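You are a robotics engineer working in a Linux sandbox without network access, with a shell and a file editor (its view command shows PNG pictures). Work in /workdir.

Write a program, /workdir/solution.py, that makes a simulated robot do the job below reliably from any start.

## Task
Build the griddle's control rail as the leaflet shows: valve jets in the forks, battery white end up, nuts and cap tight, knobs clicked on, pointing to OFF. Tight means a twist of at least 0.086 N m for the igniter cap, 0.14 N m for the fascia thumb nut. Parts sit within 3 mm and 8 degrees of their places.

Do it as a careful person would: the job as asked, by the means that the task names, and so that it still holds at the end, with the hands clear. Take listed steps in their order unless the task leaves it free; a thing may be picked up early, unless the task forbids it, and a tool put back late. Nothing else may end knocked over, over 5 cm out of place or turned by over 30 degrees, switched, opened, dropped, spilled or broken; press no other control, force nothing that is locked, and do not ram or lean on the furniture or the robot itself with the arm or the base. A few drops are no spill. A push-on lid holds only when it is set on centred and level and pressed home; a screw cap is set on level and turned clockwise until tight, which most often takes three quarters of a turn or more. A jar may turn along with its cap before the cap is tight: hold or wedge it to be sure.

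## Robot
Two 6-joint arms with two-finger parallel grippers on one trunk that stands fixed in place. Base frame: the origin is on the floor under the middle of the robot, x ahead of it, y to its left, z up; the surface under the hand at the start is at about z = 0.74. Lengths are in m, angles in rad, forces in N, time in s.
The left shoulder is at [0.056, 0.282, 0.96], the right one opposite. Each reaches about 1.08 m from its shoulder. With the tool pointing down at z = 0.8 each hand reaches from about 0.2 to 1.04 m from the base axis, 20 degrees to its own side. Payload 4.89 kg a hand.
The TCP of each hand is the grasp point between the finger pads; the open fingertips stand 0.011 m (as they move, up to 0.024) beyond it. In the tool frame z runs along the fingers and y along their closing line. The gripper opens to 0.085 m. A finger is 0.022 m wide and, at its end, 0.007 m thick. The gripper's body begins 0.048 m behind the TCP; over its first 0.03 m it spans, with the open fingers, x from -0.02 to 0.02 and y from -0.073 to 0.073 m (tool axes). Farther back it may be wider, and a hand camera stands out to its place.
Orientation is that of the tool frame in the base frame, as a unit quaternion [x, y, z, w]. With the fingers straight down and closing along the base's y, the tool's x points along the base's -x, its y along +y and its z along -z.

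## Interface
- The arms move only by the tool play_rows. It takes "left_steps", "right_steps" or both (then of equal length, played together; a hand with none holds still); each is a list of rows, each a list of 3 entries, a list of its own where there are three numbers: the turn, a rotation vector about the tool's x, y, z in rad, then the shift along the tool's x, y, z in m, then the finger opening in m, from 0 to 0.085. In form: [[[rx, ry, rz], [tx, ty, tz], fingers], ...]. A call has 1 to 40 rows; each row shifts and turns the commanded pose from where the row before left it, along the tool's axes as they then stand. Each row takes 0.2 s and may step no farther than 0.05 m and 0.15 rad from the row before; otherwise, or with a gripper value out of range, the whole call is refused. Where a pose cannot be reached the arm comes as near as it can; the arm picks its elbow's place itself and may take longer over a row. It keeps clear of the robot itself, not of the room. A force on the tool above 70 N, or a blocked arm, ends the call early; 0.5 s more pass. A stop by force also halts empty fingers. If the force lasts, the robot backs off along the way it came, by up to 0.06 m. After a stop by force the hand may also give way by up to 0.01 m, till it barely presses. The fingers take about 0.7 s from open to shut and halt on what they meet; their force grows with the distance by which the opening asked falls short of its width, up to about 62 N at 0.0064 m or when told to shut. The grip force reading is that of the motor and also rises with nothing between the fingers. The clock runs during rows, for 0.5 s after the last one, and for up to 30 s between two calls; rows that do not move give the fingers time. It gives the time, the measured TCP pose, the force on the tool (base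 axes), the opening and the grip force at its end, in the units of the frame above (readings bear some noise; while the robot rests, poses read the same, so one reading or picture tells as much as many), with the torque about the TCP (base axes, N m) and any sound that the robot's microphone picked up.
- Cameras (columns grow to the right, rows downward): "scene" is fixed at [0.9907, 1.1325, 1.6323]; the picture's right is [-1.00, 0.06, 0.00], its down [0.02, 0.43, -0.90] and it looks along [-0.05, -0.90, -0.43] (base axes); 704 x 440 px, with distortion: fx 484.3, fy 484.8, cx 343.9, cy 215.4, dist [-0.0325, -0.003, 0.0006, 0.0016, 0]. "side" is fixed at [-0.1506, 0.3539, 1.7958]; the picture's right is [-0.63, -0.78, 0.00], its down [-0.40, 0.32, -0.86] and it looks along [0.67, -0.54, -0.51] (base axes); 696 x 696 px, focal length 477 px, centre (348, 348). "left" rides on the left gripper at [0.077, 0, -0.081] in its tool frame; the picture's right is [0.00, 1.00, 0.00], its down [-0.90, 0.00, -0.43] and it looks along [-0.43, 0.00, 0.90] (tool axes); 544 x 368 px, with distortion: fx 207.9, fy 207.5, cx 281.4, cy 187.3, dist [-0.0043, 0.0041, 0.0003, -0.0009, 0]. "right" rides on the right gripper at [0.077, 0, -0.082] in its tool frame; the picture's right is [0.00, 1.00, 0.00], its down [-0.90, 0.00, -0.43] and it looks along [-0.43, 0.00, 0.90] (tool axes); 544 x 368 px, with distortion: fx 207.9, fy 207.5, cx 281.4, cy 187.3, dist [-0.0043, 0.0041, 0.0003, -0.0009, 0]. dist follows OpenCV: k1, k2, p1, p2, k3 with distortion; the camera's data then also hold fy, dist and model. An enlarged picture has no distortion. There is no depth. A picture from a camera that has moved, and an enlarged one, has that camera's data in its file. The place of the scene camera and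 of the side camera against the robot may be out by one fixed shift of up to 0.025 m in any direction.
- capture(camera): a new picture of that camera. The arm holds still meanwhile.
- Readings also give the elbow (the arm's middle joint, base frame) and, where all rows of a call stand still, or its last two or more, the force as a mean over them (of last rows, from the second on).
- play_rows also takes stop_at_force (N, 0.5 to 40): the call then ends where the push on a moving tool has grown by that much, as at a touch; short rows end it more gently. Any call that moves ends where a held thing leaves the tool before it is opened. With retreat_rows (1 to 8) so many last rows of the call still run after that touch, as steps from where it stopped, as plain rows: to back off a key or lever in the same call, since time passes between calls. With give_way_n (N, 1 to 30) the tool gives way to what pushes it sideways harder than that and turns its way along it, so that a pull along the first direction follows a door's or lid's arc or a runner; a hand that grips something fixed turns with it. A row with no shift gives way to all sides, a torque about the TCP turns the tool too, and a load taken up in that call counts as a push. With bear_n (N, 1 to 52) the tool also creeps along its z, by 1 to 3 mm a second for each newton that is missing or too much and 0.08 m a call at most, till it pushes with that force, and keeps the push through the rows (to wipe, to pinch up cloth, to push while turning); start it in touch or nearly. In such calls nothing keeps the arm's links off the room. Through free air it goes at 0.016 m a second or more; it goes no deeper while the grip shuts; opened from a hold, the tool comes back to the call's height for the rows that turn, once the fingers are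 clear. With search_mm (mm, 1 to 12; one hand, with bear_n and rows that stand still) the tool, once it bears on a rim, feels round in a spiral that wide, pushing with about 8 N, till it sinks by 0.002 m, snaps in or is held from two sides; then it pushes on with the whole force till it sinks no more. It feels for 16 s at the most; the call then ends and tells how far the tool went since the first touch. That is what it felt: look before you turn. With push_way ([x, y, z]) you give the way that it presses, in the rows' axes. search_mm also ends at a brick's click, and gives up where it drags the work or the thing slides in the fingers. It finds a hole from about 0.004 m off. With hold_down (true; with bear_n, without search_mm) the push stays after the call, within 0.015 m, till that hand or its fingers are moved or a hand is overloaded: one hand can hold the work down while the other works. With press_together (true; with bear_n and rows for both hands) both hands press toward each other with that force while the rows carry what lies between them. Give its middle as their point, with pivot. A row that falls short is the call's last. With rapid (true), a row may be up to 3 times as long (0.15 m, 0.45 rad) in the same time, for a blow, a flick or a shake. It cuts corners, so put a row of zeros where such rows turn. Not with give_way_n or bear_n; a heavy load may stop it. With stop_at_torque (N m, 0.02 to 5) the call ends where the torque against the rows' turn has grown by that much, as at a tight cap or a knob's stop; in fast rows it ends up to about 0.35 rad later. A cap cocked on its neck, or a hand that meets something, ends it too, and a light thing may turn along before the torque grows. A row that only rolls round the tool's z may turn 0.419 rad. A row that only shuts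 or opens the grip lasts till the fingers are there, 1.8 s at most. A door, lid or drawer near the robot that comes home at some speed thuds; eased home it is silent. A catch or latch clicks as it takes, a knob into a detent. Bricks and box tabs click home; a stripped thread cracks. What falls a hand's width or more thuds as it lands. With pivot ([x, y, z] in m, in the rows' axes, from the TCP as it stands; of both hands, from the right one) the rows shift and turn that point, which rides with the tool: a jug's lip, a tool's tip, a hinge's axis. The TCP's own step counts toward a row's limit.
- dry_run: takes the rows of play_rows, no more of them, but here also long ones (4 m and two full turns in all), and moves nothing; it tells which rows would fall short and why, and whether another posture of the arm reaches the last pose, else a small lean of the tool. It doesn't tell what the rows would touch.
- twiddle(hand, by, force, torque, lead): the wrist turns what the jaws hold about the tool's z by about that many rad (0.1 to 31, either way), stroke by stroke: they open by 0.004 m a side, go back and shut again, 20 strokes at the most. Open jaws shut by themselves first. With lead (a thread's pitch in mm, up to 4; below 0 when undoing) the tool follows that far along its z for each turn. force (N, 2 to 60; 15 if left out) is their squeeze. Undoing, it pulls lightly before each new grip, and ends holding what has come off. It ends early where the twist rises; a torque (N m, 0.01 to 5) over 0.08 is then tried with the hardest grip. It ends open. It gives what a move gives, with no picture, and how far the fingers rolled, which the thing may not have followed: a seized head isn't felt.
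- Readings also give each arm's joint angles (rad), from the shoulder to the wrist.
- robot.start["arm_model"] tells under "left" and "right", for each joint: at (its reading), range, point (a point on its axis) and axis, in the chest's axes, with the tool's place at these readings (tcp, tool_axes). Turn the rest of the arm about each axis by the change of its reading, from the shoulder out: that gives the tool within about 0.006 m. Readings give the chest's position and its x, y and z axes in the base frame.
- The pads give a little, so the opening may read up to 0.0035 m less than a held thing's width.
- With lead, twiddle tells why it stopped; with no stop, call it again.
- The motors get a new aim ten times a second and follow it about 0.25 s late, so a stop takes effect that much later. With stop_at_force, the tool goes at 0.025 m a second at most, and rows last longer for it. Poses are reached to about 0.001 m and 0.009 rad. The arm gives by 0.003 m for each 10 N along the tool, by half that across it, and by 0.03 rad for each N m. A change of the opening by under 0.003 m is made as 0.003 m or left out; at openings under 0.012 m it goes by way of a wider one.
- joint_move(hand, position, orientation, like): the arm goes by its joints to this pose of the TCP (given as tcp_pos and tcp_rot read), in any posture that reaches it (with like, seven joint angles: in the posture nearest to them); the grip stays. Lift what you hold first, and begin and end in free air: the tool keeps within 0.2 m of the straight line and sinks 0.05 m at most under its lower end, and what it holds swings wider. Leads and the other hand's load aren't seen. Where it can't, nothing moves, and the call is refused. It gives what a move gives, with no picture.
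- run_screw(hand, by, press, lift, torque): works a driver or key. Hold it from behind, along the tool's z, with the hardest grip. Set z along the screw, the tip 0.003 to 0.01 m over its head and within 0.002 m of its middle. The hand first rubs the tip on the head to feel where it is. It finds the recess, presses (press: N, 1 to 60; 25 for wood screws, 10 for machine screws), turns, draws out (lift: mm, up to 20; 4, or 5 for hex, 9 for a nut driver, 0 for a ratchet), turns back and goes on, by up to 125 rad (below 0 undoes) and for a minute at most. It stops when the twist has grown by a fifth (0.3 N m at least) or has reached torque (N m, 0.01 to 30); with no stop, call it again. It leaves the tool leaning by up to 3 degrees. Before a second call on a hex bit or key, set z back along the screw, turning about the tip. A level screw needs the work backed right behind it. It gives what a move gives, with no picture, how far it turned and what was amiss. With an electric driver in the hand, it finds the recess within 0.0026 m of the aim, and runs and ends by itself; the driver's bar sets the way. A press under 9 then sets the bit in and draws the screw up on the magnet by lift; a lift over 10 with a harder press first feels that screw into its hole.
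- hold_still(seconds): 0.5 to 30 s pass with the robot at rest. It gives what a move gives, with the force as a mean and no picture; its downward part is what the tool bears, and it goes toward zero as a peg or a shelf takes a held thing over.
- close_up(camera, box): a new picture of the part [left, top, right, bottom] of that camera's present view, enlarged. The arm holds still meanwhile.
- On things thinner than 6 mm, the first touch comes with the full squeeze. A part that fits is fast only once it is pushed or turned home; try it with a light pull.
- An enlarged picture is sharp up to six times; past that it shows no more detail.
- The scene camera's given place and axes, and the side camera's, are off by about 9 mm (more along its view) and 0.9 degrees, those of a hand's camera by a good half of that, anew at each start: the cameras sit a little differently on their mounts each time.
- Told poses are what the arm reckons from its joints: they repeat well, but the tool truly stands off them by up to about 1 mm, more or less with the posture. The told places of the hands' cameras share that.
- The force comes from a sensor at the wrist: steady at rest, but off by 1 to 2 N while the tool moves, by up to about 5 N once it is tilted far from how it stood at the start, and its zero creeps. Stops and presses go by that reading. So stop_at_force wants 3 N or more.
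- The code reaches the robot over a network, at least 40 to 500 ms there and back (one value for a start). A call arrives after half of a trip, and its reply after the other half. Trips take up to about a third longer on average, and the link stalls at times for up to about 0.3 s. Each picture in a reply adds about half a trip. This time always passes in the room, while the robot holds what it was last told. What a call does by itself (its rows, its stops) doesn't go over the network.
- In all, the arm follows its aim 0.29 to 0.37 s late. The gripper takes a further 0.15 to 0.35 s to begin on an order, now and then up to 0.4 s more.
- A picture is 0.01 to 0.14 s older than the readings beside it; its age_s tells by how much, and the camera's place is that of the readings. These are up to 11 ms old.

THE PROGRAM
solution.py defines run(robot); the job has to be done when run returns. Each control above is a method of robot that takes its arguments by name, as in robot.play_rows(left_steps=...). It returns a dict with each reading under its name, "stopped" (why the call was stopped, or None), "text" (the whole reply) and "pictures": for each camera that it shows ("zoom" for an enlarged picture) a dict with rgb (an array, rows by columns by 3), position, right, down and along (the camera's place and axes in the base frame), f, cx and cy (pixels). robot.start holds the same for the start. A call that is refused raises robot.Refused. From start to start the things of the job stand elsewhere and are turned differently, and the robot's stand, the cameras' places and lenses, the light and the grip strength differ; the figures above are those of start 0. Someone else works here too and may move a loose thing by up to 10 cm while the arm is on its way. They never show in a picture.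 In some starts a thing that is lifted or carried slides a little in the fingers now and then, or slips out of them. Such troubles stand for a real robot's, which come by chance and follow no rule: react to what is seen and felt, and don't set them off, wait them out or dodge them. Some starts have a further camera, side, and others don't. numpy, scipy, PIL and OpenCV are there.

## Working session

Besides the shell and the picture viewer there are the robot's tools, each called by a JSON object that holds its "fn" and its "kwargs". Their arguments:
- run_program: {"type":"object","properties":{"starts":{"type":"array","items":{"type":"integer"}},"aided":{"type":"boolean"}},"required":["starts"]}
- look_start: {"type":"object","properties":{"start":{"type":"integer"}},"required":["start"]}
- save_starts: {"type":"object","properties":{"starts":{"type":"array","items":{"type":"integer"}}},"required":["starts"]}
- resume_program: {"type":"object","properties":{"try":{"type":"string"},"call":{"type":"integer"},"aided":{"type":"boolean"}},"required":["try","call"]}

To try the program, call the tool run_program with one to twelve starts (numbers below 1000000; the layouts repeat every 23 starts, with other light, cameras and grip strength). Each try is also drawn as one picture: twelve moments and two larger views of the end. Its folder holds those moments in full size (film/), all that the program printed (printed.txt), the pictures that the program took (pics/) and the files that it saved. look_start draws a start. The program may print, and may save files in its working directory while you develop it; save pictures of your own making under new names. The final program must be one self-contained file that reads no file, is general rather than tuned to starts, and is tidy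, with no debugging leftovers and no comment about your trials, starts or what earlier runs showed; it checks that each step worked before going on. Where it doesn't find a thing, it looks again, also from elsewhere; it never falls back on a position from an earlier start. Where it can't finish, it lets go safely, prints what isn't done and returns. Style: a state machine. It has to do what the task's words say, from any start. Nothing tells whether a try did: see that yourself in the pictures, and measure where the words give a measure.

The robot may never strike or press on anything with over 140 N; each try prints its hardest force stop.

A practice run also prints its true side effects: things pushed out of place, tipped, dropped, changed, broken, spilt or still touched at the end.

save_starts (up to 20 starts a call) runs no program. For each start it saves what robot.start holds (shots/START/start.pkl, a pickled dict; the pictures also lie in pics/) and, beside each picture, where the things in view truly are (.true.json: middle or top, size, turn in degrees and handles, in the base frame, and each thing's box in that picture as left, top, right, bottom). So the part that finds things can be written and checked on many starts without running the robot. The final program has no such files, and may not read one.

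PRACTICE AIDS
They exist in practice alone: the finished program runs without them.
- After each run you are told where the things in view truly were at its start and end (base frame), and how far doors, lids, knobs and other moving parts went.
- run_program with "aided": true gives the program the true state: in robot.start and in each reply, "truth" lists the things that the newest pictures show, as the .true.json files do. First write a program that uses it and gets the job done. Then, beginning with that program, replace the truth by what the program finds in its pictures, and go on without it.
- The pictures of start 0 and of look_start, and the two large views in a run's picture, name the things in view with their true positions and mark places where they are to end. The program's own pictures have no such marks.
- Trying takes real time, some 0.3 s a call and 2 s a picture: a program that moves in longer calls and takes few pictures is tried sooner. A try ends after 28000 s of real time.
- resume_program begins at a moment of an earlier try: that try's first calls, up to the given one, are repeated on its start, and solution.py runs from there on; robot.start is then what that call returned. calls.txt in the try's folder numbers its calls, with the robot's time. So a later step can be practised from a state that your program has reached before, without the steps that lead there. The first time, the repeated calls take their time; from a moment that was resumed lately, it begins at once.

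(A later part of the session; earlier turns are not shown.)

```bash
cd /workdir/dev/src && cat 55_grips* 60_arm* 65_crew*
```

```text
# --------------------------------------------------------------------------
# Grips, and the room they need
# --------------------------------------------------------------------------

PAD_HALF_WIDTH, PAD_LENGTH, PALM_DEPTH = 11 * MM, 38 * MM, 66 * MM
STANDOFF = 65 * MM
KNUCKLE = Shape(Solid(0.068 * sphere_points(40), "other", False), spacing=20)


@dataclass(frozen=True, eq=False)
class Grip:
    """The tool's pose in a part's frame, the width held, and the length over which the pads bear."""
    tool: np.ndarray
    width: float
    bearing: float

    def spun(self, angle):
        return Grip(pose(turn(Z, angle)) @ self.tool, self.width, self.bearing)


def grip_on(shape, azimuth, tilt, height, bite, aside=0.0):
    """The grip whose fingertips reach by bite past a point on the part's axis, or None if it would not hold."""
    rotation = turn(Z, azimuth) @ TOOL_DOWN @ turn(Y, tilt)
    x, y, z = ((shape.face_points - height * Z) @ rotation + [aside, 0, -bite]).T
    between = (np.abs(x) < PAD_HALF_WIDTH + MM) & (z < MM)
    if not between.any() or z.min() < -PALM_DEPTH:
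        return None
    edges = y[between].min(), y[between].max()
    on_pad = (np.abs(x) < PAD_HALF_WIDTH - 1.5 * MM) & (z < -1.5 * MM) & (z > -PAD_LENGTH)
    facing = shape.face_normals @ rotation[:, 1]
    contacts = [np.column_stack([x, z])[on_pad & (np.abs(y - edge) < 0.35 * MM) & (side * facing > 0.96)]
                for side, edge in zip((-1, 1), edges)]
    if min(map(len, contacts)) < 3 or np.linalg.norm(contacts[0].mean(axis=0) - contacts[1].mean(axis=0)) > 3 * MM:
        return None
    width = edges[1] - edges[0]
    origin = height * Z + rotation @ [-aside, np.mean(edges), bite - fingertip(width)]
    return Grip(pose(rotation, origin), width, min(np.linalg.norm(np.ptp(c, axis=0)) for c in contacts))


def spins(kind):
    """The turns about its axis under which a part stays the same."""
    return np.arange(0, 2 * np.pi - 0.01, kind.period or np.pi / 12)


@functools.cache
def fitting_grips(kind):
    """The grips from above with which a part can be put in its place."""
    grips = [grip_on(kind.shape, azimuth, lean, height * MM + PAD_HALF_WIDTH * abs(np.sin(lean)), 0)
             for height, azimuth, lean in itertools.product(kind.fingertips, kind.azimuths, kind.leans)]
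    return [grip.spun(angle) for grip in grips for angle in spins(kind)]


@functools.cache
def all_grips(kind):
    """Grips from every side, for turning a part over or bringing it nearer, and their poses as one array."""
    top = kind.shape.corners[:, 2].max()
    grips = []
    for azimuth in np.arange(0, kind.period - 0.01, np.pi / 12) if kind.period else [0.0]:
        for tilt in np.radians(np.arange(-180, 180, 15)):
            for height, bite, aside in itertools.product((0.3, 0.5, 0.7), (0.5, 3.5, 7, 12), (-5.5, 0, 5.5)):
                grip = grip_on(kind.shape, azimuth, tilt, height * top, bite * MM, aside * MM)
                if grip and grip.bearing > 4.5 * MM:
                    grips.append(grip)
    grips = fitting_grips(kind) + [grip.spun(angle) for grip in grips for angle in spins(kind)]
    return grips, np.array([grip.tool for grip in grips])


class Room:
    """The free space over the bench. The leaflet leans back from just behind the board."""

    LEAFLET_FOOT, LEAFLET_SLOPE, LEAFLET_HEIGHT = 0.205, 0.45, 0.27

    def __init__(self, bench, without=()):
        self.bench = bench
        self.points = np.vstack([carry(frame, np.vstack([shape.face_points, shape.edge_points]))
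                                 for shape, frame in bench.bodies(without)])
        self.points = self.points[np.argsort(self.points[:, 2])]

    def above_ground(self, points):
        """The least distance of points from the table, the board and the leaflet."""
        local = self.bench.local(points)
        leaflet = np.maximum.reduce([self.LEAFLET_FOOT + self.LEAFLET_SLOPE * (local[:, 2] + BOARD_HEIGHT) - local[:, 0],
                                     local[:, 2] - self.LEAFLET_HEIGHT, np.abs(local[:, 1]) - 0.32])
        return float(min(np.min(points[:, 2] - self.bench.ground(points, 3.5 * MM)), leaflet.min()))

    def off_things(self, shape, frame, enough):
        """The distance of a shape from the things on the bench, up to what is enough."""
        corners = carry(frame, shape.corners)
        near = self.points[np.searchsorted(self.points[:, 2], corners[:, 2].min() - enough):]
        near = near[(near[:, 1] > corners[:, 1].min() - enough) & (near[:, 1] < corners[:, 1].max() + enough)]
        local = carry(inverse(frame), near)
        local = local[np.all((local > shape.corners.min(axis=0) - enough) & (local < shape.corners.max(axis=0) + enough),
                             axis=1)]
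        return float(shape.depths(local).min(initial=enough))

    def spares_wrist(self, arm, tool):
        return all(self.above_ground(knuckle[None]) > KNUCKLE.radius
                   and self.off_things(KNUCKLE, pose(None, knuckle), MM) >= MM
                   for knuckle in arm.kinematics.knuckles(tool))

    def admits(self, arm, tool, width, margin):
        """Whether the gripper can come to a pose, and open and close there about something of that width."""
        shut, opened = gripper_shape(width), gripper_shape(opening_for(width, margin))
        return (not any(gap(tool, failed) < 6 * MM and np.abs(np.diag(failed[:3, :3].T @ tool[:3, :3])).min() > 0.9
                        for failed in self.bench.shunned)
                and self.above_ground(carry(tool, shut.corners)) > 1.2 * MM
                and self.above_ground(carry(tool, opened.corners[opened.corners[:, 2] < 0])) > 3 * MM + margin
                and arm.kinematics.reaches(tool, backed(tool, STANDOFF), shifted(tool, 0.03 * Z))
                and self.spares_wrist(arm, tool)
                and self.off_things(opened, tool, margin) >= margin and self.off_things(shut, tool, MM) >= MM)

    def takes_shut(self, arm, tool, margin):
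        """Whether the gripper, shut and empty, keeps clear of the things and off the ground at a pose."""
        shut = gripper_shape(0)
        return (arm.kinematics.reaches(tool) and self.above_ground(carry(tool, shut.corners)) > 0.5 * MM
                and self.above_ground(carry(tool, shut.corners[shut.corners[:, 2] < 0])) > margin
                and self.off_things(shut, tool, margin) >= margin and self.spares_wrist(arm, tool))

    def passes(self, arm, tool, margin):
        """Whether the hand, with what it holds, keeps clear of everything at a pose."""
        return arm.kinematics.reaches(tool) and self.spares_wrist(arm, tool) and all(
            self.above_ground(carry(frame, shape.corners)) > margin and self.off_things(shape, frame, margin) >= margin
            for shape, frame in arm.bodies(tool))

    def spots(self, radius):
        """Places on one level, no farther off than the rail, with nothing standing within the radius."""
        points = Grid(self.bench.board, (-0.2, 0.02), (-0.6, 0.52), 0.0125).points.reshape(-1, 3)
        level = self.bench.on_board(points, -radius) == self.bench.on_board(points, radius)
        points = points[level & self.bench.on_table(points, -0.055)]
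        points[:, 2] = self.bench.ground(points)
        return points[cKDTree(self.points[::3, :2]).query(points[:, :2])[0] > radius]


def opening_for(width, margin):
    return min(width + 2 * (margin + 1.5 * MM), WIDE_OPEN)


def backed(tool, distance):
    return shifted(tool, -distance * tool[:3, 2])

# --------------------------------------------------------------------------
# Arms
# --------------------------------------------------------------------------

EMPTY_WIDTH = 3 * MM


class Arm:
    """One arm with its gripper and camera. It keeps track of the pose last commanded."""

    ROW_SHIFT, ROW_TURN, ROW_ROLL, MOST_ROWS = 0.048, 0.145, 0.4, 40

    def __init__(self, robot, hand):
        self.robot, self.hand = robot, hand
        self.kinematics = Kinematics(robot.start, hand)
        self.reply = robot.start
        self.aim, self.doubt = self.tool, 1.0
        self.opening = min(self.reply[hand + "_opening"], WIDE_OPEN)
        self.camera = Camera(robot.start["pictures"][hand], self.tool)
        self.side = 1 if hand == "left" else -1
        self.held = None  # a part, with its pose in the tool's frame
        self.heard = ""

    @property
    def tool(self):
        return pose(Rotation.from_quat(self.reply[self.hand + "_tcp_rot"]).as_matrix(),
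                    self.reply[self.hand + "_tcp_pos"])

    @property
    def width(self):
        return self.reply[self.hand + "_opening"]

    @property
    def force(self):
        return np.array(self.reply[self.hand + "_ft_force"])

    @property
    def moment(self):
        return np.array(self.reply[self.hand + "_moment"])

    def bodies(self, tool):
        held = [(self.held.kind.shape, tool @ self.held.frame)] if self.held else []
        return [(gripper_shape(self.width if self.held else self.opening), tool)] + held

    def rows(self, path):
        """The rows that lead through poses, which are then taken as commanded."""
        rows = []
        for target in path:
            shift = self.aim[:3, :3].T @ (target[:3, 3] - self.aim[:3, 3])
            rows.append([turn_between(self.aim, target).round(7).tolist(), shift.round(7).tolist(), float(self.opening)])
            self.aim = target
        return {self.hand + "_steps": rows}

    def resync(self, reply):
        """After a call that moved the commanded pose by itself, goes on from the measured one."""
        self.reply = reply
        self.aim, self.doubt = self.tool, 25.0

    def play(self, path, loaded=False, **options):
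        """Runs through poses, one to a row. Returns why it was stopped, or None."""
        for first in range(0, len(path), self.MOST_ROWS):
            self.reply = self.robot.play_rows(**self.rows(path[first:first + self.MOST_ROWS]), **options)
            self.heard += self.reply["text"].partition("heard:")[2].partition("\n")[0]
            if self.held and (self.width < EMPTY_WIDTH or "left the tool" in (self.reply["stopped"] or "")):
                raise Setback(f"the {self.held.kind.name} slipped from the fingers")
            if self.reply["stopped"] or "bear_n" in options:
                self.resync(self.reply)
                return self.reply["stopped"]
        if not loaded:
            gain = 1.0 if gap(self.aim, self.tool) > 3 * MM else self.doubt / (self.doubt + 1)
            self.aim = blend(self.aim, self.tool, gain)
            self.doubt = self.doubt * (1 - gain) + 0.02 if gain < 1 else 1.0
        return None

    def _rows_needed(self, start, end, step):
        spin = turn_between(start, end)
        only_roll = gap(start, end) < 1e-9 and np.hypot(spin[0], spin[1]) < 1e-9
        return max(gap(start, end) / step, np.linalg.norm(spin) / (self.ROW_ROLL if only_roll else self.ROW_TURN))

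    def line(self, start, end, step=ROW_SHIFT):
        count = max(1, int(np.ceil(self._rows_needed(start, end, step))))
        return [blend(start, end, (i + 1) / count) for i in range(count)]

    def _resample(self, corners):
        """Evenly spaced rows along a dense chain of poses."""
        costs = np.cumsum([0] + [max(gap(a, b) / self.ROW_SHIFT, np.linalg.norm(turn_between(a, b)) / self.ROW_TURN)
                                 for a, b in zip(corners, corners[1:])])
        marks = np.linspace(0, costs[-1], max(1, int(np.ceil(costs[-1]))) + 1)[1:]
        places = np.interp(marks, costs + 1e-9 * np.arange(len(costs)), np.arange(len(costs)))
        return [blend(corners[min(int(p), len(corners) - 2)], corners[min(int(p), len(corners) - 2) + 1],
                      p - min(int(p), len(corners) - 2)) for p in places[:-1]] + [corners[-1]]

    def sweep(self, start, end):
        """Rows from one pose to another that stay within reach and within the wrist's range."""
        kinematics = self.kinematics
        rolls = kinematics.roll(start), kinematics.roll(end)
        lean = Rotation.from_matrix(swing(start[:3, 2], end[:3, 2])).as_rotvec()
        count = int(max(gap(start, end) / 0.03, abs(rolls[1] - rolls[0]) / 0.15, np.linalg.norm(lean) / 0.15)) + 1
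        between = [kinematics.rolled(start[:3, 3] + s * (end[:3, 3] - start[:3, 3]), turn(lean, s) @ start[:3, 2],
                                     rolls[0] + s * (rolls[1] - rolls[0])) for s in np.arange(1, count) / count]
        return self._resample([start] + between + [end])

    def raised(self, tool, level):
        if tool[2, 3] >= level:
            return tool
        position, _ = self.kinematics.drawn_in(np.array([tool[0, 3], tool[1, 3], level]), tool[:3, 2])
        return pose(tool[:3, :3], position)

    def follow(self, path):
        """Runs through poses in free air."""
        target = path[-1]
        for _ in range(2):
            if self.play(path + [target]):
                raise Setback(f"the {self.hand} arm was stopped on its way: {self.reply['stopped']}")
            if gap(self.tool, target) < 3 * MM:
                return
            path = self.line(self.aim, target)
        raise Setback(f"the {self.hand} arm fell short of its aim")

    def go(self, target, step=ROW_SHIFT):
        self.follow(self.line(self.aim, target, step))

    def go_over(self, target, level):
        """Up to a level, across, and down to the target."""
        corners = [self.aim, self.raised(self.aim, level), self.raised(target, level), target]
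        self.follow([row for start, end in zip(corners, corners[1:]) if start is not end
                     for row in self.sweep(start, end)])

    def touch(self, target, force, step=0.003):
        """Moves straight toward the target until it feels the force. True if it did."""
        return self.play(self.line(self.aim, target, step), stop_at_force=force) is not None

    def bear(self, force, rows=3, **options):
        """Pushes straight down with a steady force."""
        return self.play([self.aim] * rows, bear_n=force, push_way=(-self.aim[2, :3]).round(5).tolist(), **options)

    def set_fingers(self, opening):
        self.opening = float(np.clip(opening, 0, WIDE_OPEN))
        self.play([self.aim], loaded=True)

    def twiddle(self, **options):
        """Turns what is between the fingers, stroke by stroke. Returns why it was stopped, or None."""
        self.resync(self.robot.twiddle(hand=self.hand, **options))
        self.opening = min(self.width, WIDE_OPEN)
        return self.reply["stopped"]

    def look(self, *clouds, box=None):
        """An enlarged picture that holds clouds of points, or of a box in the camera's view."""
        if box is None:
            box = self.camera.box_round(self.tool, np.vstack(clouds))
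        picture = self.robot.close_up(camera=self.hand, box=box)["pictures"]["zoom"]
        return View(picture, self.camera, self.width)


# --------------------------------------------------------------------------
# Both arms together: moving about and looking round
# --------------------------------------------------------------------------

TABLE_LEVEL = 0.74
HIGH_LEVEL = TABLE_LEVEL + 0.24
SURVEY_BOX = (0.2, 0.0, 0.83, 0.63)
SURVEY_STATIONS = (0.44, 0.18, -0.12, -0.37, -0.62)
SURVEY_SHIFTS = ((0, 0), (0.03, 0.11), (-0.05, -0.09))
# Distance, heading, slant and lean of the views from which a camera is measured against the rail.
GAUGING_VIEWS = ((0.26, 0, 0.1, 0), (0.16, 0, 0.5, 0), (0.16, 1.5, 0.5, 0), (0.16, -1.5, 0.5, 0),
                 (0.16, -2.4, 0.5, 0), (0.17, -0.9, 0.9, 0.5), (0.17, 0, 1.0, 0.6))


class Crew:
    """The two arms. One works while the other waits out of its way."""

    def __init__(self, robot):
        self.arms = [Arm(robot, hand) for hand in HANDS]
        self.bench = None
        self.surveys = 0

    def other(self, arm):
        return self.arms[arm is self.arms[0]]

    def nearer(self, point):
        return self.arms[int(point[1] < 0)]

    def park(self, arm):
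        place = pose(TOOL_DOWN, (0.48, 0.6 * arm.side, 1.05))
        if gap(arm.tool, place) > 0.01:
            arm.go_over(place, HIGH_LEVEL)

    def travel(self, arm, target, alone=True):
        """Moves to the target at the lowest level at which the way is clear."""
        if alone:
            self.park(self.other(arm))
        room = Room(self.bench)
        for level in np.arange(min(arm.aim[2, 3], target[2, 3]), HIGH_LEVEL + 0.1, 0.02):
            start = arm.raised(arm.aim, level)
            rows = arm.sweep(start, arm.raised(target, level))
            if all(room.passes(arm, blend(a, b, share), 0.014 if a is not start and b is not rows[-1] else 0.006)
                   for share in (0.5, 0.25, 0.75) for a, b in zip([start] + rows, rows)):
                return arm.go_over(target, level)
        raise Setback("there is no clear way for the " + arm.hand + " hand")

    def play_both(self, paths, **options):
        """Runs both hands through their poses together."""
        left, right = (arm.rows(path) for arm, path in zip(self.arms, paths))
        reply = self.arms[0].robot.play_rows(**left, **right, **options)
        for arm in self.arms:
            arm.resync(reply)
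        if reply["stopped"]:
            raise Setback("the hands were stopped: " + reply["stopped"])

    def survey(self):
        """Pictures of the whole bench from above, each time from somewhat different places."""
        dx, dy = SURVEY_SHIFTS[self.surveys % len(SURVEY_SHIFTS)]
        self.surveys += 1
        views = []
        for y in SURVEY_STATIONS:
            arm = self.arms[int(y < 0)]
            tool = arm.camera.tool_for(np.array([0.8 + dx, y + dy, TABLE_LEVEL]), 0.39, -arm.side * np.pi / 2, 0)
            tool[:3, 3] = arm.kinematics.drawn_in(tool[:3, 3], tool[:3, 2])[0]
            arm.opening = WIDE_OPEN
            self.park(self.other(arm))
            arm.go_over(tool, HIGH_LEVEL)
            views.append(arm.look(box=np.round(np.tile(arm.camera.size, 2) * SURVEY_BOX).astype(int).tolist()))
        return views

    def gauge(self, arm, board, rail, survey):
        """Measures a hand's camera against its end of the rail. Returns where that hand finds the board and that end."""
        end, views = (0, 0.16 * arm.side, 0), []
        point = carry(rail, end) + 0.048 * Z
        self.park(self.other(arm))
        for distance, heading, slant, lean in GAUGING_VIEWS:
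            tool = arm.raised(arm.camera.tool_for(point, distance, heading * arm.side, slant, lean), rail[2, 3] + 0.13)
            tool[:3, 3] = arm.kinematics.drawn_in(tool[:3, 3], tool[:3, 2])[0]
            if arm.kinematics.reaches(tool):
                arm.go_over(tool, rail[2, 3] + 0.13)
                views.append(arm.look(ball(point, 0.054)))
        board, rail = measure_camera(board, rail, views + [view for view in survey if view.camera is arm.camera])
        supports = [edge_support(RAIL, rail, [view]) for view in views]
        trace("gauge", arm.hand, rail[:3, 3], board[:3, 3], np.round(supports, 2), arm.camera.correction[:3, 3])  #dev
        if np.mean(supports) < 0.55 or min(supports) < 0.42:
            raise Setback("the rail was not seen clearly")
        return board, carry(rail, end)

    def find_bench(self, views):
        """Finds the board and the rail in a survey, and measures both cameras."""
        board = find_board(views, TABLE_LEVEL)
        for arm in self.arms:
            arm.camera.correction = np.eye(4)
            balance(arm.camera, views, board)
        board, rail = calibrate(board, board, views, (16, 12, 9, 6, 4, 3))
        trace("rough", edge_support(RAIL, rail, views))  #dev
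        if edge_support(RAIL, rail, views) < 0.4:
            board, rail = calibrate(board, find_bar(views, board), views, (16, 12, 9, 6, 4, 3))
        (board, right), (other, left) = (self.gauge(arm, board, rail, views) for arm in reversed(self.arms))
        if abs(left[2] - right[2]) > 4 * MM:
            raise Setback("the hands do not agree on the rail's height")
        rail = pose(turn(Z, angle_about(Z, Y, left - right)), (left + right) / 2)
        self.bench = Bench(flattened(blend(board, other, 0.5), rail[2, 3]), rail, views)

    def viewpoints(self, arm, point):
        """Poses from which a hand's camera has a clear view of a point, the handiest first."""
        room, to_rail = Room(self.bench), inverse(self.bench.rail)
        for lean, (heading, slant) in itertools.product((0, 0.3, 0.6), (
                (0, 0.35), (-1.3, 0.6), (1.3, 0.6), (0, 0), (-0.6, 0.6), (0.6, 0.6), (-2.3, 0.5), (2.3, 0.5))):
            tool = arm.camera.tool_for(point, 0.21, heading * arm.side, slant + 0.7 * lean, lean)
            tool = shifted(tool, max(0.0, self.bench.level + 0.115 - tool[2, 3]) * Z)
            if room.passes(arm, tool, 0.016) and not RAIL.hides(
                    carry(to_rail, point[None]), carry(to_rail @ tool, arm.camera.mount[:3, 3]))[0]:
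                yield tool

    def close_views(self, point, radius, count=2, arm=None):
        """Close views of a place from directions well apart, as they are taken."""
        arm, sights = arm or self.nearer(point), []
        arm.opening = WIDE_OPEN
        for tool in self.viewpoints(arm, point):
            sight = point - carry(tool, arm.camera.mount[:3, 3])
            if all(angle_between(sight, other) > 0.45 for other in sights):
                sights.append(sight)
                self.travel(arm, tool)
                yield arm.look(ball(point, radius))
                if len(sights) == count:
                    return

    def inspect(self, seed, least_score, arm=None):
        """Looks closely at a seed, and adds the parts that turn out to be there."""
        bench = self.bench
        charts = [Chart(view, bench, bench.bodies()) for view in self.close_views(seed.point, 0.058, arm=arm)]
        kinds, point = seed.kinds, seed.point
        while charts:
            part = identify(list(filter(bench.missing, kinds)), point, charts, bench, bench.bodies(), least_score)
            trace("inspect", point, [k.name for k in kinds], describe(part))  #dev
            if part is None:
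                return
            bench.loose.append(part)
            for chart in charts:
                chart.explain(bench.bodies())
            more = [other for other in charts[0].seeds()
                    if other.promise > 0.5 and np.linalg.norm(other.point - seed.point) < 0.035]
            if not more:
                return
            kinds, point = more[0].kinds, more[0].point

    def take_stock(self, views, thorough):
        """Drops the parts that are no longer where they were, and looks for all that are missing."""
        bench = self.bench
        charts = [Chart(view, bench, bench.bodies(without=bench.loose)) for view in views]
        bench.loose = [part for part in bench.loose if still_there(part, charts, bench)]
        if bench.missing(KINDS["fascia"]):
            bench.loose += filter(None, [find_fascia(views, bench, (0.006,) + (0.05, 0.09) * thorough, bench.bodies())])
        tried, last = [], self.arms[1].tool[:3, 3]
        while True:
            for chart in charts:
                chart.explain(bench.bodies())
            seeds = [seed for chart in charts for seed in chart.seeds()
                     if seed.promise > (0.1 if thorough else 0.22) and any(map(bench.missing, seed.kinds))
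                     and all(np.linalg.norm(seed.point - point) > 0.012 for point in tried)]
            if not seeds:
                return
            seed = max(seeds, key=lambda seed: (
                (seed.promise + (seed.promise > 0.45)) * (1 if bench.missing(seed.kinds[0]) else 0.3)
                + 0.3 * (self.nearer(seed.point) is self.nearer(last)) - np.linalg.norm(seed.point - last) / 2))
            last = seed.point
            tried.append(last)
            self.inspect(seed, FAIR_SCORE if thorough else GOOD_SCORE)
```

```bash
cd /workdir/dev/src && cat 70_plan* 75_handle* 77_haul*
```

```text
# --------------------------------------------------------------------------
# Planning how a part gets from where it lies to its place
# --------------------------------------------------------------------------

MARGINS = (4 * MM, 2.5 * MM, 1.2 * MM)
STEEPEST = np.radians(62)
HOVER, EASY_REACH = 22 * MM, 0.89


@dataclass
class Move:
    """One pick and one put: to the part's place, or to a spot from which that is easier."""
    arm: Arm
    part: Part
    grip: Grip
    target: np.ndarray
    margin: float
    final: bool


def lean_of(tool):
    return angle_between(tool[:3, 2], -Z)


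def strain(arm, tool):
    """How awkward a pose is: leaning, the wrist rolled far, the camera turned away from the robot."""
    return lean_of(tool) + 0.1 * abs(arm.kinematics.roll(tool)) + 0.1 * tool[0, 0]


class Planner:
    """Plans the next move of one part. With another part given, it only gets out of that one's way."""

    def __init__(self, crew, part, in_way_of=None):
        self.crew, self.part, self.kind, self.in_way_of = crew, part, part.kind, in_way_of
        self.room = Room(crew.bench, without=[part])
        self.seats = crew.bench.open_seats(part.kind)

    @functools.cache
    def put(self, arm, seat, grip):
        """The easiest of a seat's equal poses at which the arm can put the part with that grip, or None."""
        targets = [self.seats[seat] @ pose(turn(Z, angle)) for angle in spins(self.kind)]
        targets = [target for target in targets if arm.kinematics.reaches(
            target @ grip.tool, shifted(target @ grip.tool, (self.kind.entry + HOVER) * Z))]
        for target in sorted(targets, key=lambda target: strain(arm, target @ grip.tool)):
            if self.room.admits(arm, shifted(target @ grip.tool, self.kind.drop * Z), grip.width, MARGINS[-1]):
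                return target
        return None

    def placers(self):
        """The arms that can put the part in a seat."""
        return [arm for arm in self.crew.arms if any(self.put(arm, seat, grip) is not None
                for seat in range(len(self.seats)) for grip in fitting_grips(self.kind))]

    def remoteness(self, point):
        return min((np.linalg.norm((point - arm.kinematics.base)[:2]) for arm in self.placers), default=0)

    def direct(self, frame, margin):
        """The move from that pose straight to a seat, or None."""
        side = frame[1, 3]
        takes = {arm: sorted((grip for grip in fitting_grips(self.kind) if lean_of(frame @ grip.tool) < STEEPEST
                              and arm.kinematics.reaches(frame @ grip.tool)),
                             key=lambda grip: strain(arm, frame @ grip.tool) - 100 * grip.bearing)
                 for arm in self.placers}
        admitted = functools.cache(lambda arm, grip: self.room.admits(arm, frame @ grip.tool, grip.width, margin))
        for seat in sorted(range(len(self.seats)), key=lambda seat: -abs(self.seats[seat][1, 3] - side)):
            for arm in sorted(takes, key=lambda arm: -arm.side * (side + self.seats[seat][1, 3])):
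                for grip in takes[arm]:
                    if self.put(arm, seat, grip) is not None and admitted(arm, grip):
                        return Move(arm, self.part, grip, self.put(arm, seat, grip), margin, True)
        return None

    def rest(self, grip, tilt):
        """The pose in which the held part is set down at a tilt, before any turn about the vertical."""
        across = grip.tool[:3, 1]
        side = np.cross(across, Z)
        side *= -1 if side @ grip.tool[:3, 2] > 0 else 1
        up = np.sin(tilt) * side + np.cos(tilt) * Z
        rest = pose(np.array([np.cross(across, up), across, up]) if tilt else None)
        return shifted(rest, -self.kind.shape.lowest(rest) * Z)

    def firm_grips(self, arm, frame, margin, tilt):
        """Grips that the arm can take at that pose, with the rest that each leads to; the best first, one of a sort."""
        grips, tools = all_grips(self.kind)
        ways = tools[:, :3, 2]
        now = np.arccos(np.clip(-ways @ frame[2, :3], -1, 1))
        then = np.arccos(np.clip(np.hypot(ways[:, 0], ways[:, 1]) * np.sin(tilt) - ways[:, 2] * np.cos(tilt), -1, 1))
        askew = np.abs(tools[:, :3, 1] @ frame[2, :3])
        usable = (np.maximum(now, then) < STEEPEST) & (askew < 0.5)
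        costs = (np.maximum(now, then) + 0.2 * (now + then) + (askew > 0.3)
                 - 60 * np.minimum([grip.bearing for grip in grips], 0.012))
        sorts = set()
        for index in np.flatnonzero(usable)[np.argsort(costs[usable], kind="stable")]:
            grip = grips[index]
            sort = tuple(np.round(grip.tool[:3, ::2], 1).ravel())
            if sort not in sorts and self.room.admits(arm, frame @ grip.tool, grip.width, margin):
                rest = self.rest(grip, tilt)
                lacking = 2 * MM - gripper_shape(grip.width).lowest(rest @ grip.tool)
                if lacking < (3 * MM if self.kind.name == "nut" else 0):
                    sorts.add(sort)
                    yield grip, shifted(rest, max(lacking, 0) * Z)

    def set_downs(self, arm, grip, rest):
        """Poses on free spots at which the held part can be set down, a few to a spot."""
        held = self.part.frame @ grip.tool
        rest = shifted(rest, -carry(rest, self.kind.shape.centre) * [1, 1, 0])
        for spot in self.spots:
            turned = [pose(turn(Z, yaw), spot) @ rest for yaw in np.arange(0, 6.28, np.pi / 6)]
            turned = sorted((frame for frame in turned if arm.kinematics.reaches(frame @ grip.tool)),
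                            key=lambda frame: strain(arm, frame @ grip.tool)
                            + 0.1 * np.linalg.norm(turn_between(held, frame @ grip.tool)))
            yield from itertools.islice((frame for frame in turned if self.room.admits(
                arm, frame @ grip.tool, grip.width, MARGINS[0])), 3)

    def spots(self):
        """Free spots, well apart; first those on the way to a seat, in easy reach and far from the table's edge."""
        spots = self.room.spots(self.kind.shape.radius + 0.012)
        if self.in_way_of:
            spots = spots[self.in_way_of.distances(spots) > 0.1]
        costs = (np.linalg.norm(spots - self.part.centre, axis=1)
                 + np.min([np.linalg.norm(spots - seat[:3, 3], axis=1) for seat in self.seats], axis=0)
                 + 0.1 * ~self.crew.bench.on_board(spots, -0.035)
                 + [self.remoteness(spot) > EASY_REACH for spot in spots])
        chosen = []
        for spot in spots[np.argsort(costs)]:
            if all(np.linalg.norm(spot - other) > 0.024 for other in chosen):
                chosen.append(spot)
        return chosen

    def staged(self, margin, tilt, wanted, tries):
        """The move to a spot at which the part, let go at that tilt, comes to rest in a way that is wanted."""
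        for arm in sorted(self.crew.arms, key=lambda arm: -arm.side * self.part.centre[1]):
            for grip, rest in itertools.islice(self.firm_grips(arm, self.part.frame, margin, tilt), 4):
                for target in itertools.islice(self.set_downs(arm, grip, rest), tries):
                    if wanted(righted(self.kind.shape, target)):
                        return Move(arm, self.part, grip, target, margin, False)
        return None

    def can_stand_up(self, frame):
        """Whether the part, if it lay at that pose, could be stood up in one move."""
        return any(next(self.firm_grips(arm, frame, MARGINS[0], tilt), None)
                   for tilt in self.kind.standing for arm in self.crew.arms)

    def options(self):
        """Moves, or None where there is no such move, from the best sort to the worst."""
        part = self.part
        if not self.in_way_of:
            yield from (self.direct(part.frame, margin) for margin in MARGINS)
        if self.kind.name == "fascia":
            yield plan_haul(self)
            return
        ways = list(itertools.product(MARGINS, self.kind.standing))
        yield from (self.staged(*way, lambda frame: self.direct(frame, MARGINS[0]), 18) for way in ways)
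        if part.tilt > 0.1 or self.in_way_of:
            yield from (self.staged(*way, lambda frame: True, 1) for way in ways)
        if part.tilt > 1.2:
            yield from (self.staged(margin, self.kind.lying, self.can_stand_up, 6) for margin in MARGINS)

    def next_move(self):
        return next(filter(None, self.options()), None)


def plan_step(crew, kind):
    """The next move for any loose part of a kind; where all are hemmed in, one that takes a neighbour away."""
    bench = crew.bench
    parts = sorted((part for part in bench.loose if part.kind is kind), key=lambda part: (part.tilt > 0.1, -part.score))
    for part in parts:
        if move := Planner(crew, part).next_move():
            return move
    for part in parts:
        reach = 0.2 if kind.name == "fascia" else 0.08
        for other in sorted(bench.loose, key=lambda other: part.distances(other.centre[None])[0]):
            if other is not part and other.kind.name != "fascia" and part.distances(other.centre[None])[0] < reach:
                if move := Planner(crew, other, in_way_of=part).next_move():
                    return move
    bench.shunned.clear()
    bench.loose = [other for other in bench.loose if all(part.distances(other.centre[None])[0] > 0.04 for part in parts)]
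    raise Setback(f"there is no way to take a {kind.name}" if parts else f"no loose {kind.name} is known")

# --------------------------------------------------------------------------
# Picking parts up and setting them down
# --------------------------------------------------------------------------

def refind(part, views, bench):
    """Corrects a loose part's pose by new views. Where they do not show it about as it lay, it is forgotten."""
    shape, frame = part.body
    others = bench.bodies(without=[part])
    freedom = slack(1e-4 if abs(frame[2, 2]) > 0.9999 else 0.03, 0.2, 0.005, 0.0006)
    reaches = (9, 6) * (shape is FASCIA) + (4, 3, 2, 1.3, 0.8, 0.6)
    found = Part(part.kind, respun(shape, fit(shape, frame, views, freedom, reaches, np.eye(3), others), views, others))
    found.score = verdict(found, [Chart(view, bench, others) for view in views], bench, others)
    trace("refound", describe(found), 1000 * (found.centre - part.centre))  #dev
    snap("refound", views[0], [found.body])  #dev
    if found.score < FAIR_SCORE:
        bench.loose.remove(part)
        raise Setback(f"the {part.kind.name} is not where it was")
    if not part.kind.period:
        found.frame[:3, :3] = swing(frame[:3, 2], found.frame[:3, 2]) @ frame[:3, :3]
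    part.frame = found.frame


def pick_up(crew, move):
    """Looks at the part once more from just above it, takes it and lifts it."""
    arm, part, grip, bench = move.arm, move.part, move.grip, crew.bench
    arm.opening = opening_for(grip.width, move.margin)
    crew.travel(arm, backed(part.frame @ grip.tool, STANDOFF))
    refind(part, [arm.look(part.kind.shape.surround(part.frame, 0.02))], bench)
    tool = part.frame @ grip.tool
    arm.go(backed(tool, STANDOFF - 0.005))
    if arm.touch(tool, 5, step=0.005):
        arm.go(backed(tool, STANDOFF))
        bench.loose.remove(part)
        bench.shunned.append(tool)
        raise Setback(f"the fingers met something on the way to the {part.kind.name}")
    arm.follow([tool])
    arm.set_fingers(0)
    bench.loose.remove(part)
    trace("shut", grip.width, arm.width)  #dev
    if not grip.width - 4.5 * MM < arm.width < grip.width + 2 * MM:
        arm.set_fingers(opening_for(max(grip.width, arm.width), move.margin))
        arm.go(backed(tool, STANDOFF))
        bench.shunned.append(tool)
        raise Setback(f"the fingers did not close well on the {part.kind.name}")
    arm.held = Part(part.kind, inverse(grip.tool))
    arm.go(shifted(tool, 0.03 * Z), step=0.012)


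def measure_hold(arm, view):
    """Finds how the held part really sits between the fingers, in which it may have slid and turned."""
    held, tool = arm.held, view.tool
    keep("hold", view=view, kind=held.kind.name, frame=held.frame)  #dev
    shape, centre = held.kind.shape, carry(tool, held.centre)
    spin = 0.01 if held.kind.name in ("valve", "fascia") else 0.1

    def trial(pitch, slide, give):
        guess = pose(turn(tool[:3, 1], pitch), centre + slide) @ pose(None, -centre) @ tool @ held.frame
        frame = fit(shape, guess, [view], np.array([0.01, give, spin, 0.003, 0.0006, 0.003]), axes=tool[:3, :3])
        return Part(held.kind, frame, edge_support(shape, frame, [view]))

    slides = [-depth * MM * Z for depth in (0, 3, 6, 9, 12)] + [aside * MM * tool[:3, 0] for aside in (-5, -2.5, 2.5)]
    pitches = np.array([0, 1, -1, 2, -2]) * 0.006 / shape.radius
    straight = max((trial(0, slide, 0.006) for slide in slides), key=lambda part: part.score)
    askew = max((trial(pitch, slide, 0.06) for pitch in pitches for slide in slides), key=lambda part: part.score)
    best = askew if askew.score > straight.score + 0.06 else straight
    if best.score < 0.4:
        raise Setback(f"the {held.kind.name} is not seen between the fingers")
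    best.frame = respun(*best.body, [view])
    offset = likeliest_offset(best.centre - centre, unit(best.centre - view.eye), 40e-6 / shape.radius)
    for p in (best,): trace("hold", round(straight.score, 2), round(askew.score, 2), round(edge_support(*best.body, [view]), 2), tw(pose(None, held.centre), pose(tool[:3, :3].T @ p.frame[:3, :3] @ held.frame[:3, :3].T, carry(inverse(tool), p.centre))), (1000 * offset @ tool[:3, :3]).round(2) if p is best else "")  #dev
    arm.held = Part(held.kind, inverse(tool) @ shifted(best.frame, centre + offset - best.centre))


def likeliest_offset(seen, sight, range_doubt):
    """One picture tells little along its line of sight. A small offset is taken as it is, a large one as a slide down."""
    across = np.linalg.norm(np.cross(seen, sight))
    expected = np.diag(np.array([0.7 * MM, 0.7 * MM, max(0.7 * MM, 2 * (across - MM))]) ** 2)
    return expected @ np.linalg.solve(expected + range_doubt ** 2 * np.outer(sight, sight), seen)


def check_hold(arm):
    measure_hold(arm, arm.look(arm.held.kind.shape.surround(arm.tool @ arm.held.frame, 0.015)))


def let_go(arm, margin):
    """Opens the fingers and draws them back."""
    arm.held = None
    arm.set_fingers(opening_for(arm.width + MM, margin))
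    arm.go(backed(arm.aim, STANDOFF), step=0.025)


def put_down(crew, arm, target):
    """Sets the held part down at a free place. One that is left on its side may roll, so it is looked at anew."""
    crew.travel(arm, shifted(target @ inverse(arm.held.frame), 0.03 * Z))
    check_hold(arm)
    tool = aligned(arm, target, any_spin=True)
    arm.go(shifted(tool, 0.025 * Z))
    if arm.touch(shifted(tool, 0.005 * Z), 4, step=0.005):
        arm.go(shifted(tool, 0.03 * Z))
        raise Setback("the spot for setting a part down is not free")
    arm.touch(shifted(tool, -0.005 * Z), 3, step=0.001)
    frame = shifted(tool @ arm.held.frame, (arm.tool - tool)[:3, 3] * [1, 1, 0])
    part = Part(arm.held.kind, righted(arm.held.kind.shape, frame))
    let_go(arm, MARGINS[0])
    if target[2, 2] > 0.999:
        crew.bench.loose.append(part)
    else:
        crew.inspect(Seed(part.centre, [part.kind], 1), FAIR_SCORE, arm)


def righted(shape, frame):
    """Where a part comes to rest: one that is let go leaning a little falls onto its foot."""
    corners = carry(frame, shape.corners)
    foot = corners[corners[:, 2].argmin()]
    return pose(swing(frame[:3, 2], Z), foot) @ pose(None, -foot) @ frame if frame[2, 2] > 0.7 else frame


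def lift(arm):
    if arm.tool[2, 3] < HIGH_LEVEL - 0.06:
        arm.go(arm.raised(arm.aim, arm.aim[2, 3] + 0.05), step=0.01)


def leave(arm):
    """Lowers what the hand holds, if anything, until it rests on what is under it, and lets it go."""
    if arm.held:
        arm.touch(shifted(arm.aim, (TABLE_LEVEL - arm.aim[2, 3]) * Z), 4, step=0.004)
        let_go(arm, MARGINS[0])


def aligned(arm, target, any_spin=False):
    """The tool pose that has the held part at the target; a round part's own spin is left out."""
    frame = arm.held.frame
    if any_spin or not arm.held.kind.period:
        now = arm.aim @ frame
        target = pose(swing(now[:3, 2], target[:3, 2]) @ now[:3, :3], target[:3, 3])
    return target @ inverse(frame)

# --------------------------------------------------------------------------
# Where one hand cannot reach the fascia's middle, both hands bring it nearer: their shut fingers
# lean forward and press on its ends
# --------------------------------------------------------------------------

HAUL_LIFT, HAUL_GAP, HAUL_PRESS = 6 * MM, 6 * MM, 18
SHUT_FINGERS = block("black", (-11, 11), (-7.4, 7.4), (-6, fingertip(0) / MM)).corners


@dataclass
class Haul:
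    """Each hand's pose in the fascia's frame, and the fascia's poses on the way and at the end."""
    part: Part
    holds: list
    way: list
    target: np.ndarray


def end_holds(arm, frame, bench):
    """The poses, in the fascia's frame, at which a hand's shut fingertips meet the end on its side."""
    facing = np.sign(frame[1, 1])
    end = facing * arm.side
    holds = []
    for forward, outward, azimuth in sorted(itertools.product(np.arange(0, 1, 0.12), (0.08, 0.33), np.arange(4)),
                                            key=lambda angles: angles[0] + angles[1] + 0.1 * (angles[2] % 2)):
        hold = pose(turn(X, -end * outward) @ turn(Y, -facing * forward) @ turn(Z, azimuth * np.pi / 2) @ TOOL_DOWN,
                    (0, end * FASCIA_END, 0.02))
        for _ in range(3):
            corners = carry(frame @ hold, SHUT_FINGERS)
            hold = shifted(hold, (1.2 * MM - np.min(corners[:, 2] - bench.ground(corners, 3 * MM))) * Z)
            corners = carry(hold, SHUT_FINGERS) - FASCIA_UNDERSIDE * Z
            cut = np.array([a + (b - a) * a[2] / (a[2] - b[2]) for a in corners for b in corners if a[2] < 0 < b[2]])
            if not len(cut):
                break
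            inner = cut[end * cut[:, 1] < np.min(end * cut[:, 1]) + 0.3 * MM]
            middle = (inner[:, 0].min() + inner[:, 0].max()) / 2
            hold = shifted(hold, (0.04 * frame[2, 0] - middle, end * FASCIA_END - inner[0, 1], 0))
        else:
            holds.append(hold)
    return holds


def beside(tool, frame, distance):
    """A hand's pose moved outward, along the fascia."""
    return shifted(tool, distance * frame[:3, 1] * np.sign((tool - frame)[:3, 3] @ frame[:3, 1]))


def haul_way(start, target):
    """Up, across and down. The fascia keeps whatever lean it has until it is let go."""
    yaw = angle_about(Z, start[:3, 1], target[:3, 1])
    end = pose(turn(Z, yaw) @ start[:3, :3], target[:3, 3])
    end = shifted(end, (target[2, 3] - FASCIA.lowest(end)) * Z)
    level = max(FASCIA.lowest(start), target[2, 3]) + HAUL_LIFT
    return [start] + [shifted(frame, (level - FASCIA.lowest(frame)) * Z) for frame in (start, end)] + [end]


def plan_haul(planner):
    """The shortest haul to where one hand can take the fascia; failing that, one that brings it nearer."""
    crew, room, start = planner.crew, planner.room, planner.part.frame
    bench = crew.bench
    holds = [[hold for hold in end_holds(arm, start, bench) if all(room.takes_shut(arm, tool, MARGINS[1]) for tool in (
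        start @ hold, beside(start @ hold, start, HAUL_GAP), shifted(beside(start @ hold, start, HAUL_GAP), 0.05 * Z)))]
             for arm in crew.arms]
    if start[2, 2] < 0.9 or not all(holds):
        return None
    rotation = bench.rail[:3, :3] @ turn(Z, np.pi * (start[1, 1] < 0))
    targets = [pose(rotation, place)
               for place in Grid(bench.board, (0.087, 0.145), (-0.3, 0.3), 0.01).points[:, ::2].reshape(-1, 3)]
    ready = (target for target in sorted(targets, key=lambda target: gap(target, start))
             if all(planner.direct(shifted(target, offset), MARGINS[0]) for offset in (0.004 * X, -0.004 * X)))
    nearer = sorted((target for target in targets
                     if planner.remoteness(target[:3, 3]) < planner.remoteness(start[:3, 3]) - 0.015),
                    key=lambda target: planner.remoteness(target[:3, 3]))
    for target in itertools.chain(ready, nearer):
        way = haul_way(start, target)
        frames = [way[-1]] + [blend(way[1], way[2], share) for share in np.linspace(1, 0.1, 6)]
        if all(room.off_things(FASCIA, frame, 6 * MM) >= 6 * MM for frame in [target] + frames):
            chosen = [next((hold for hold in choice if all(room.takes_shut(arm, tool, MARGINS[0]) for tool in (
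                beside(way[-1] @ hold, way[-1], HAUL_GAP), *(frame @ hold for frame in frames)))), None)
                      for arm, choice in zip(crew.arms, holds)]
            if all(hold is not None for hold in chosen):
                return Haul(planner.part, chosen, way, target)
    return None


def carry_out(crew, haul):
    """Sets both hands at the fascia's ends, carries it between them and draws them off."""
    part, bench, views = haul.part, crew.bench, []
    for arm, hold in zip(crew.arms, haul.holds):
        arm.opening = 0.0
        crew.travel(arm, shifted(beside(part.frame @ hold, part.frame, HAUL_GAP), 0.05 * Z), alone=not views)
        views.append(arm.look(ball(carry(part.frame, hold[:3, 3] * [0, 0.85, 0]), 0.09)))
    refind(part, views, bench)
    way = haul_way(part.frame, haul.target)
    for arm, hold in zip(crew.arms, haul.holds):
        tool = beside(part.frame @ hold, part.frame, HAUL_GAP)
        arm.go(shifted(tool, 0.04 * Z))
        if arm.touch(shifted(tool, 0.002 * Z), 6, step=0.005):
            raise Setback("the fingers met something beside the fascia")
        arm.follow([tool])
    crew.play_both([arm.line(arm.aim, part.frame @ hold, 1) * 2 for arm, hold in zip(crew.arms, haul.holds)])
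    frames = [way[0]] * 7
    for start, end in zip(way, way[1:]):
        frames += crew.arms[0].line(start, end, 0.005)
    bench.loose.remove(part)
    for first in range(0, len(frames) - 1, Arm.MOST_ROWS):
        since, *ahead = frames[first:first + Arm.MOST_ROWS + 1]
        crew.play_both([[frame @ inverse(since) @ arm.aim for frame in ahead] for arm in crew.arms],
                       bear_n=HAUL_PRESS, press_together=True)
    crew.play_both([[beside(arm.aim, way[-1], share * 0.012) for share in (0.3, 0.6, 1, 1)] for arm in crew.arms])
    crew.play_both([[shifted(arm.aim, share * 0.06 * Z) for share in (0.3, 0.6, 1)] for arm in crew.arms])
    part.frame = haul.target
    bench.loose.append(part)
```

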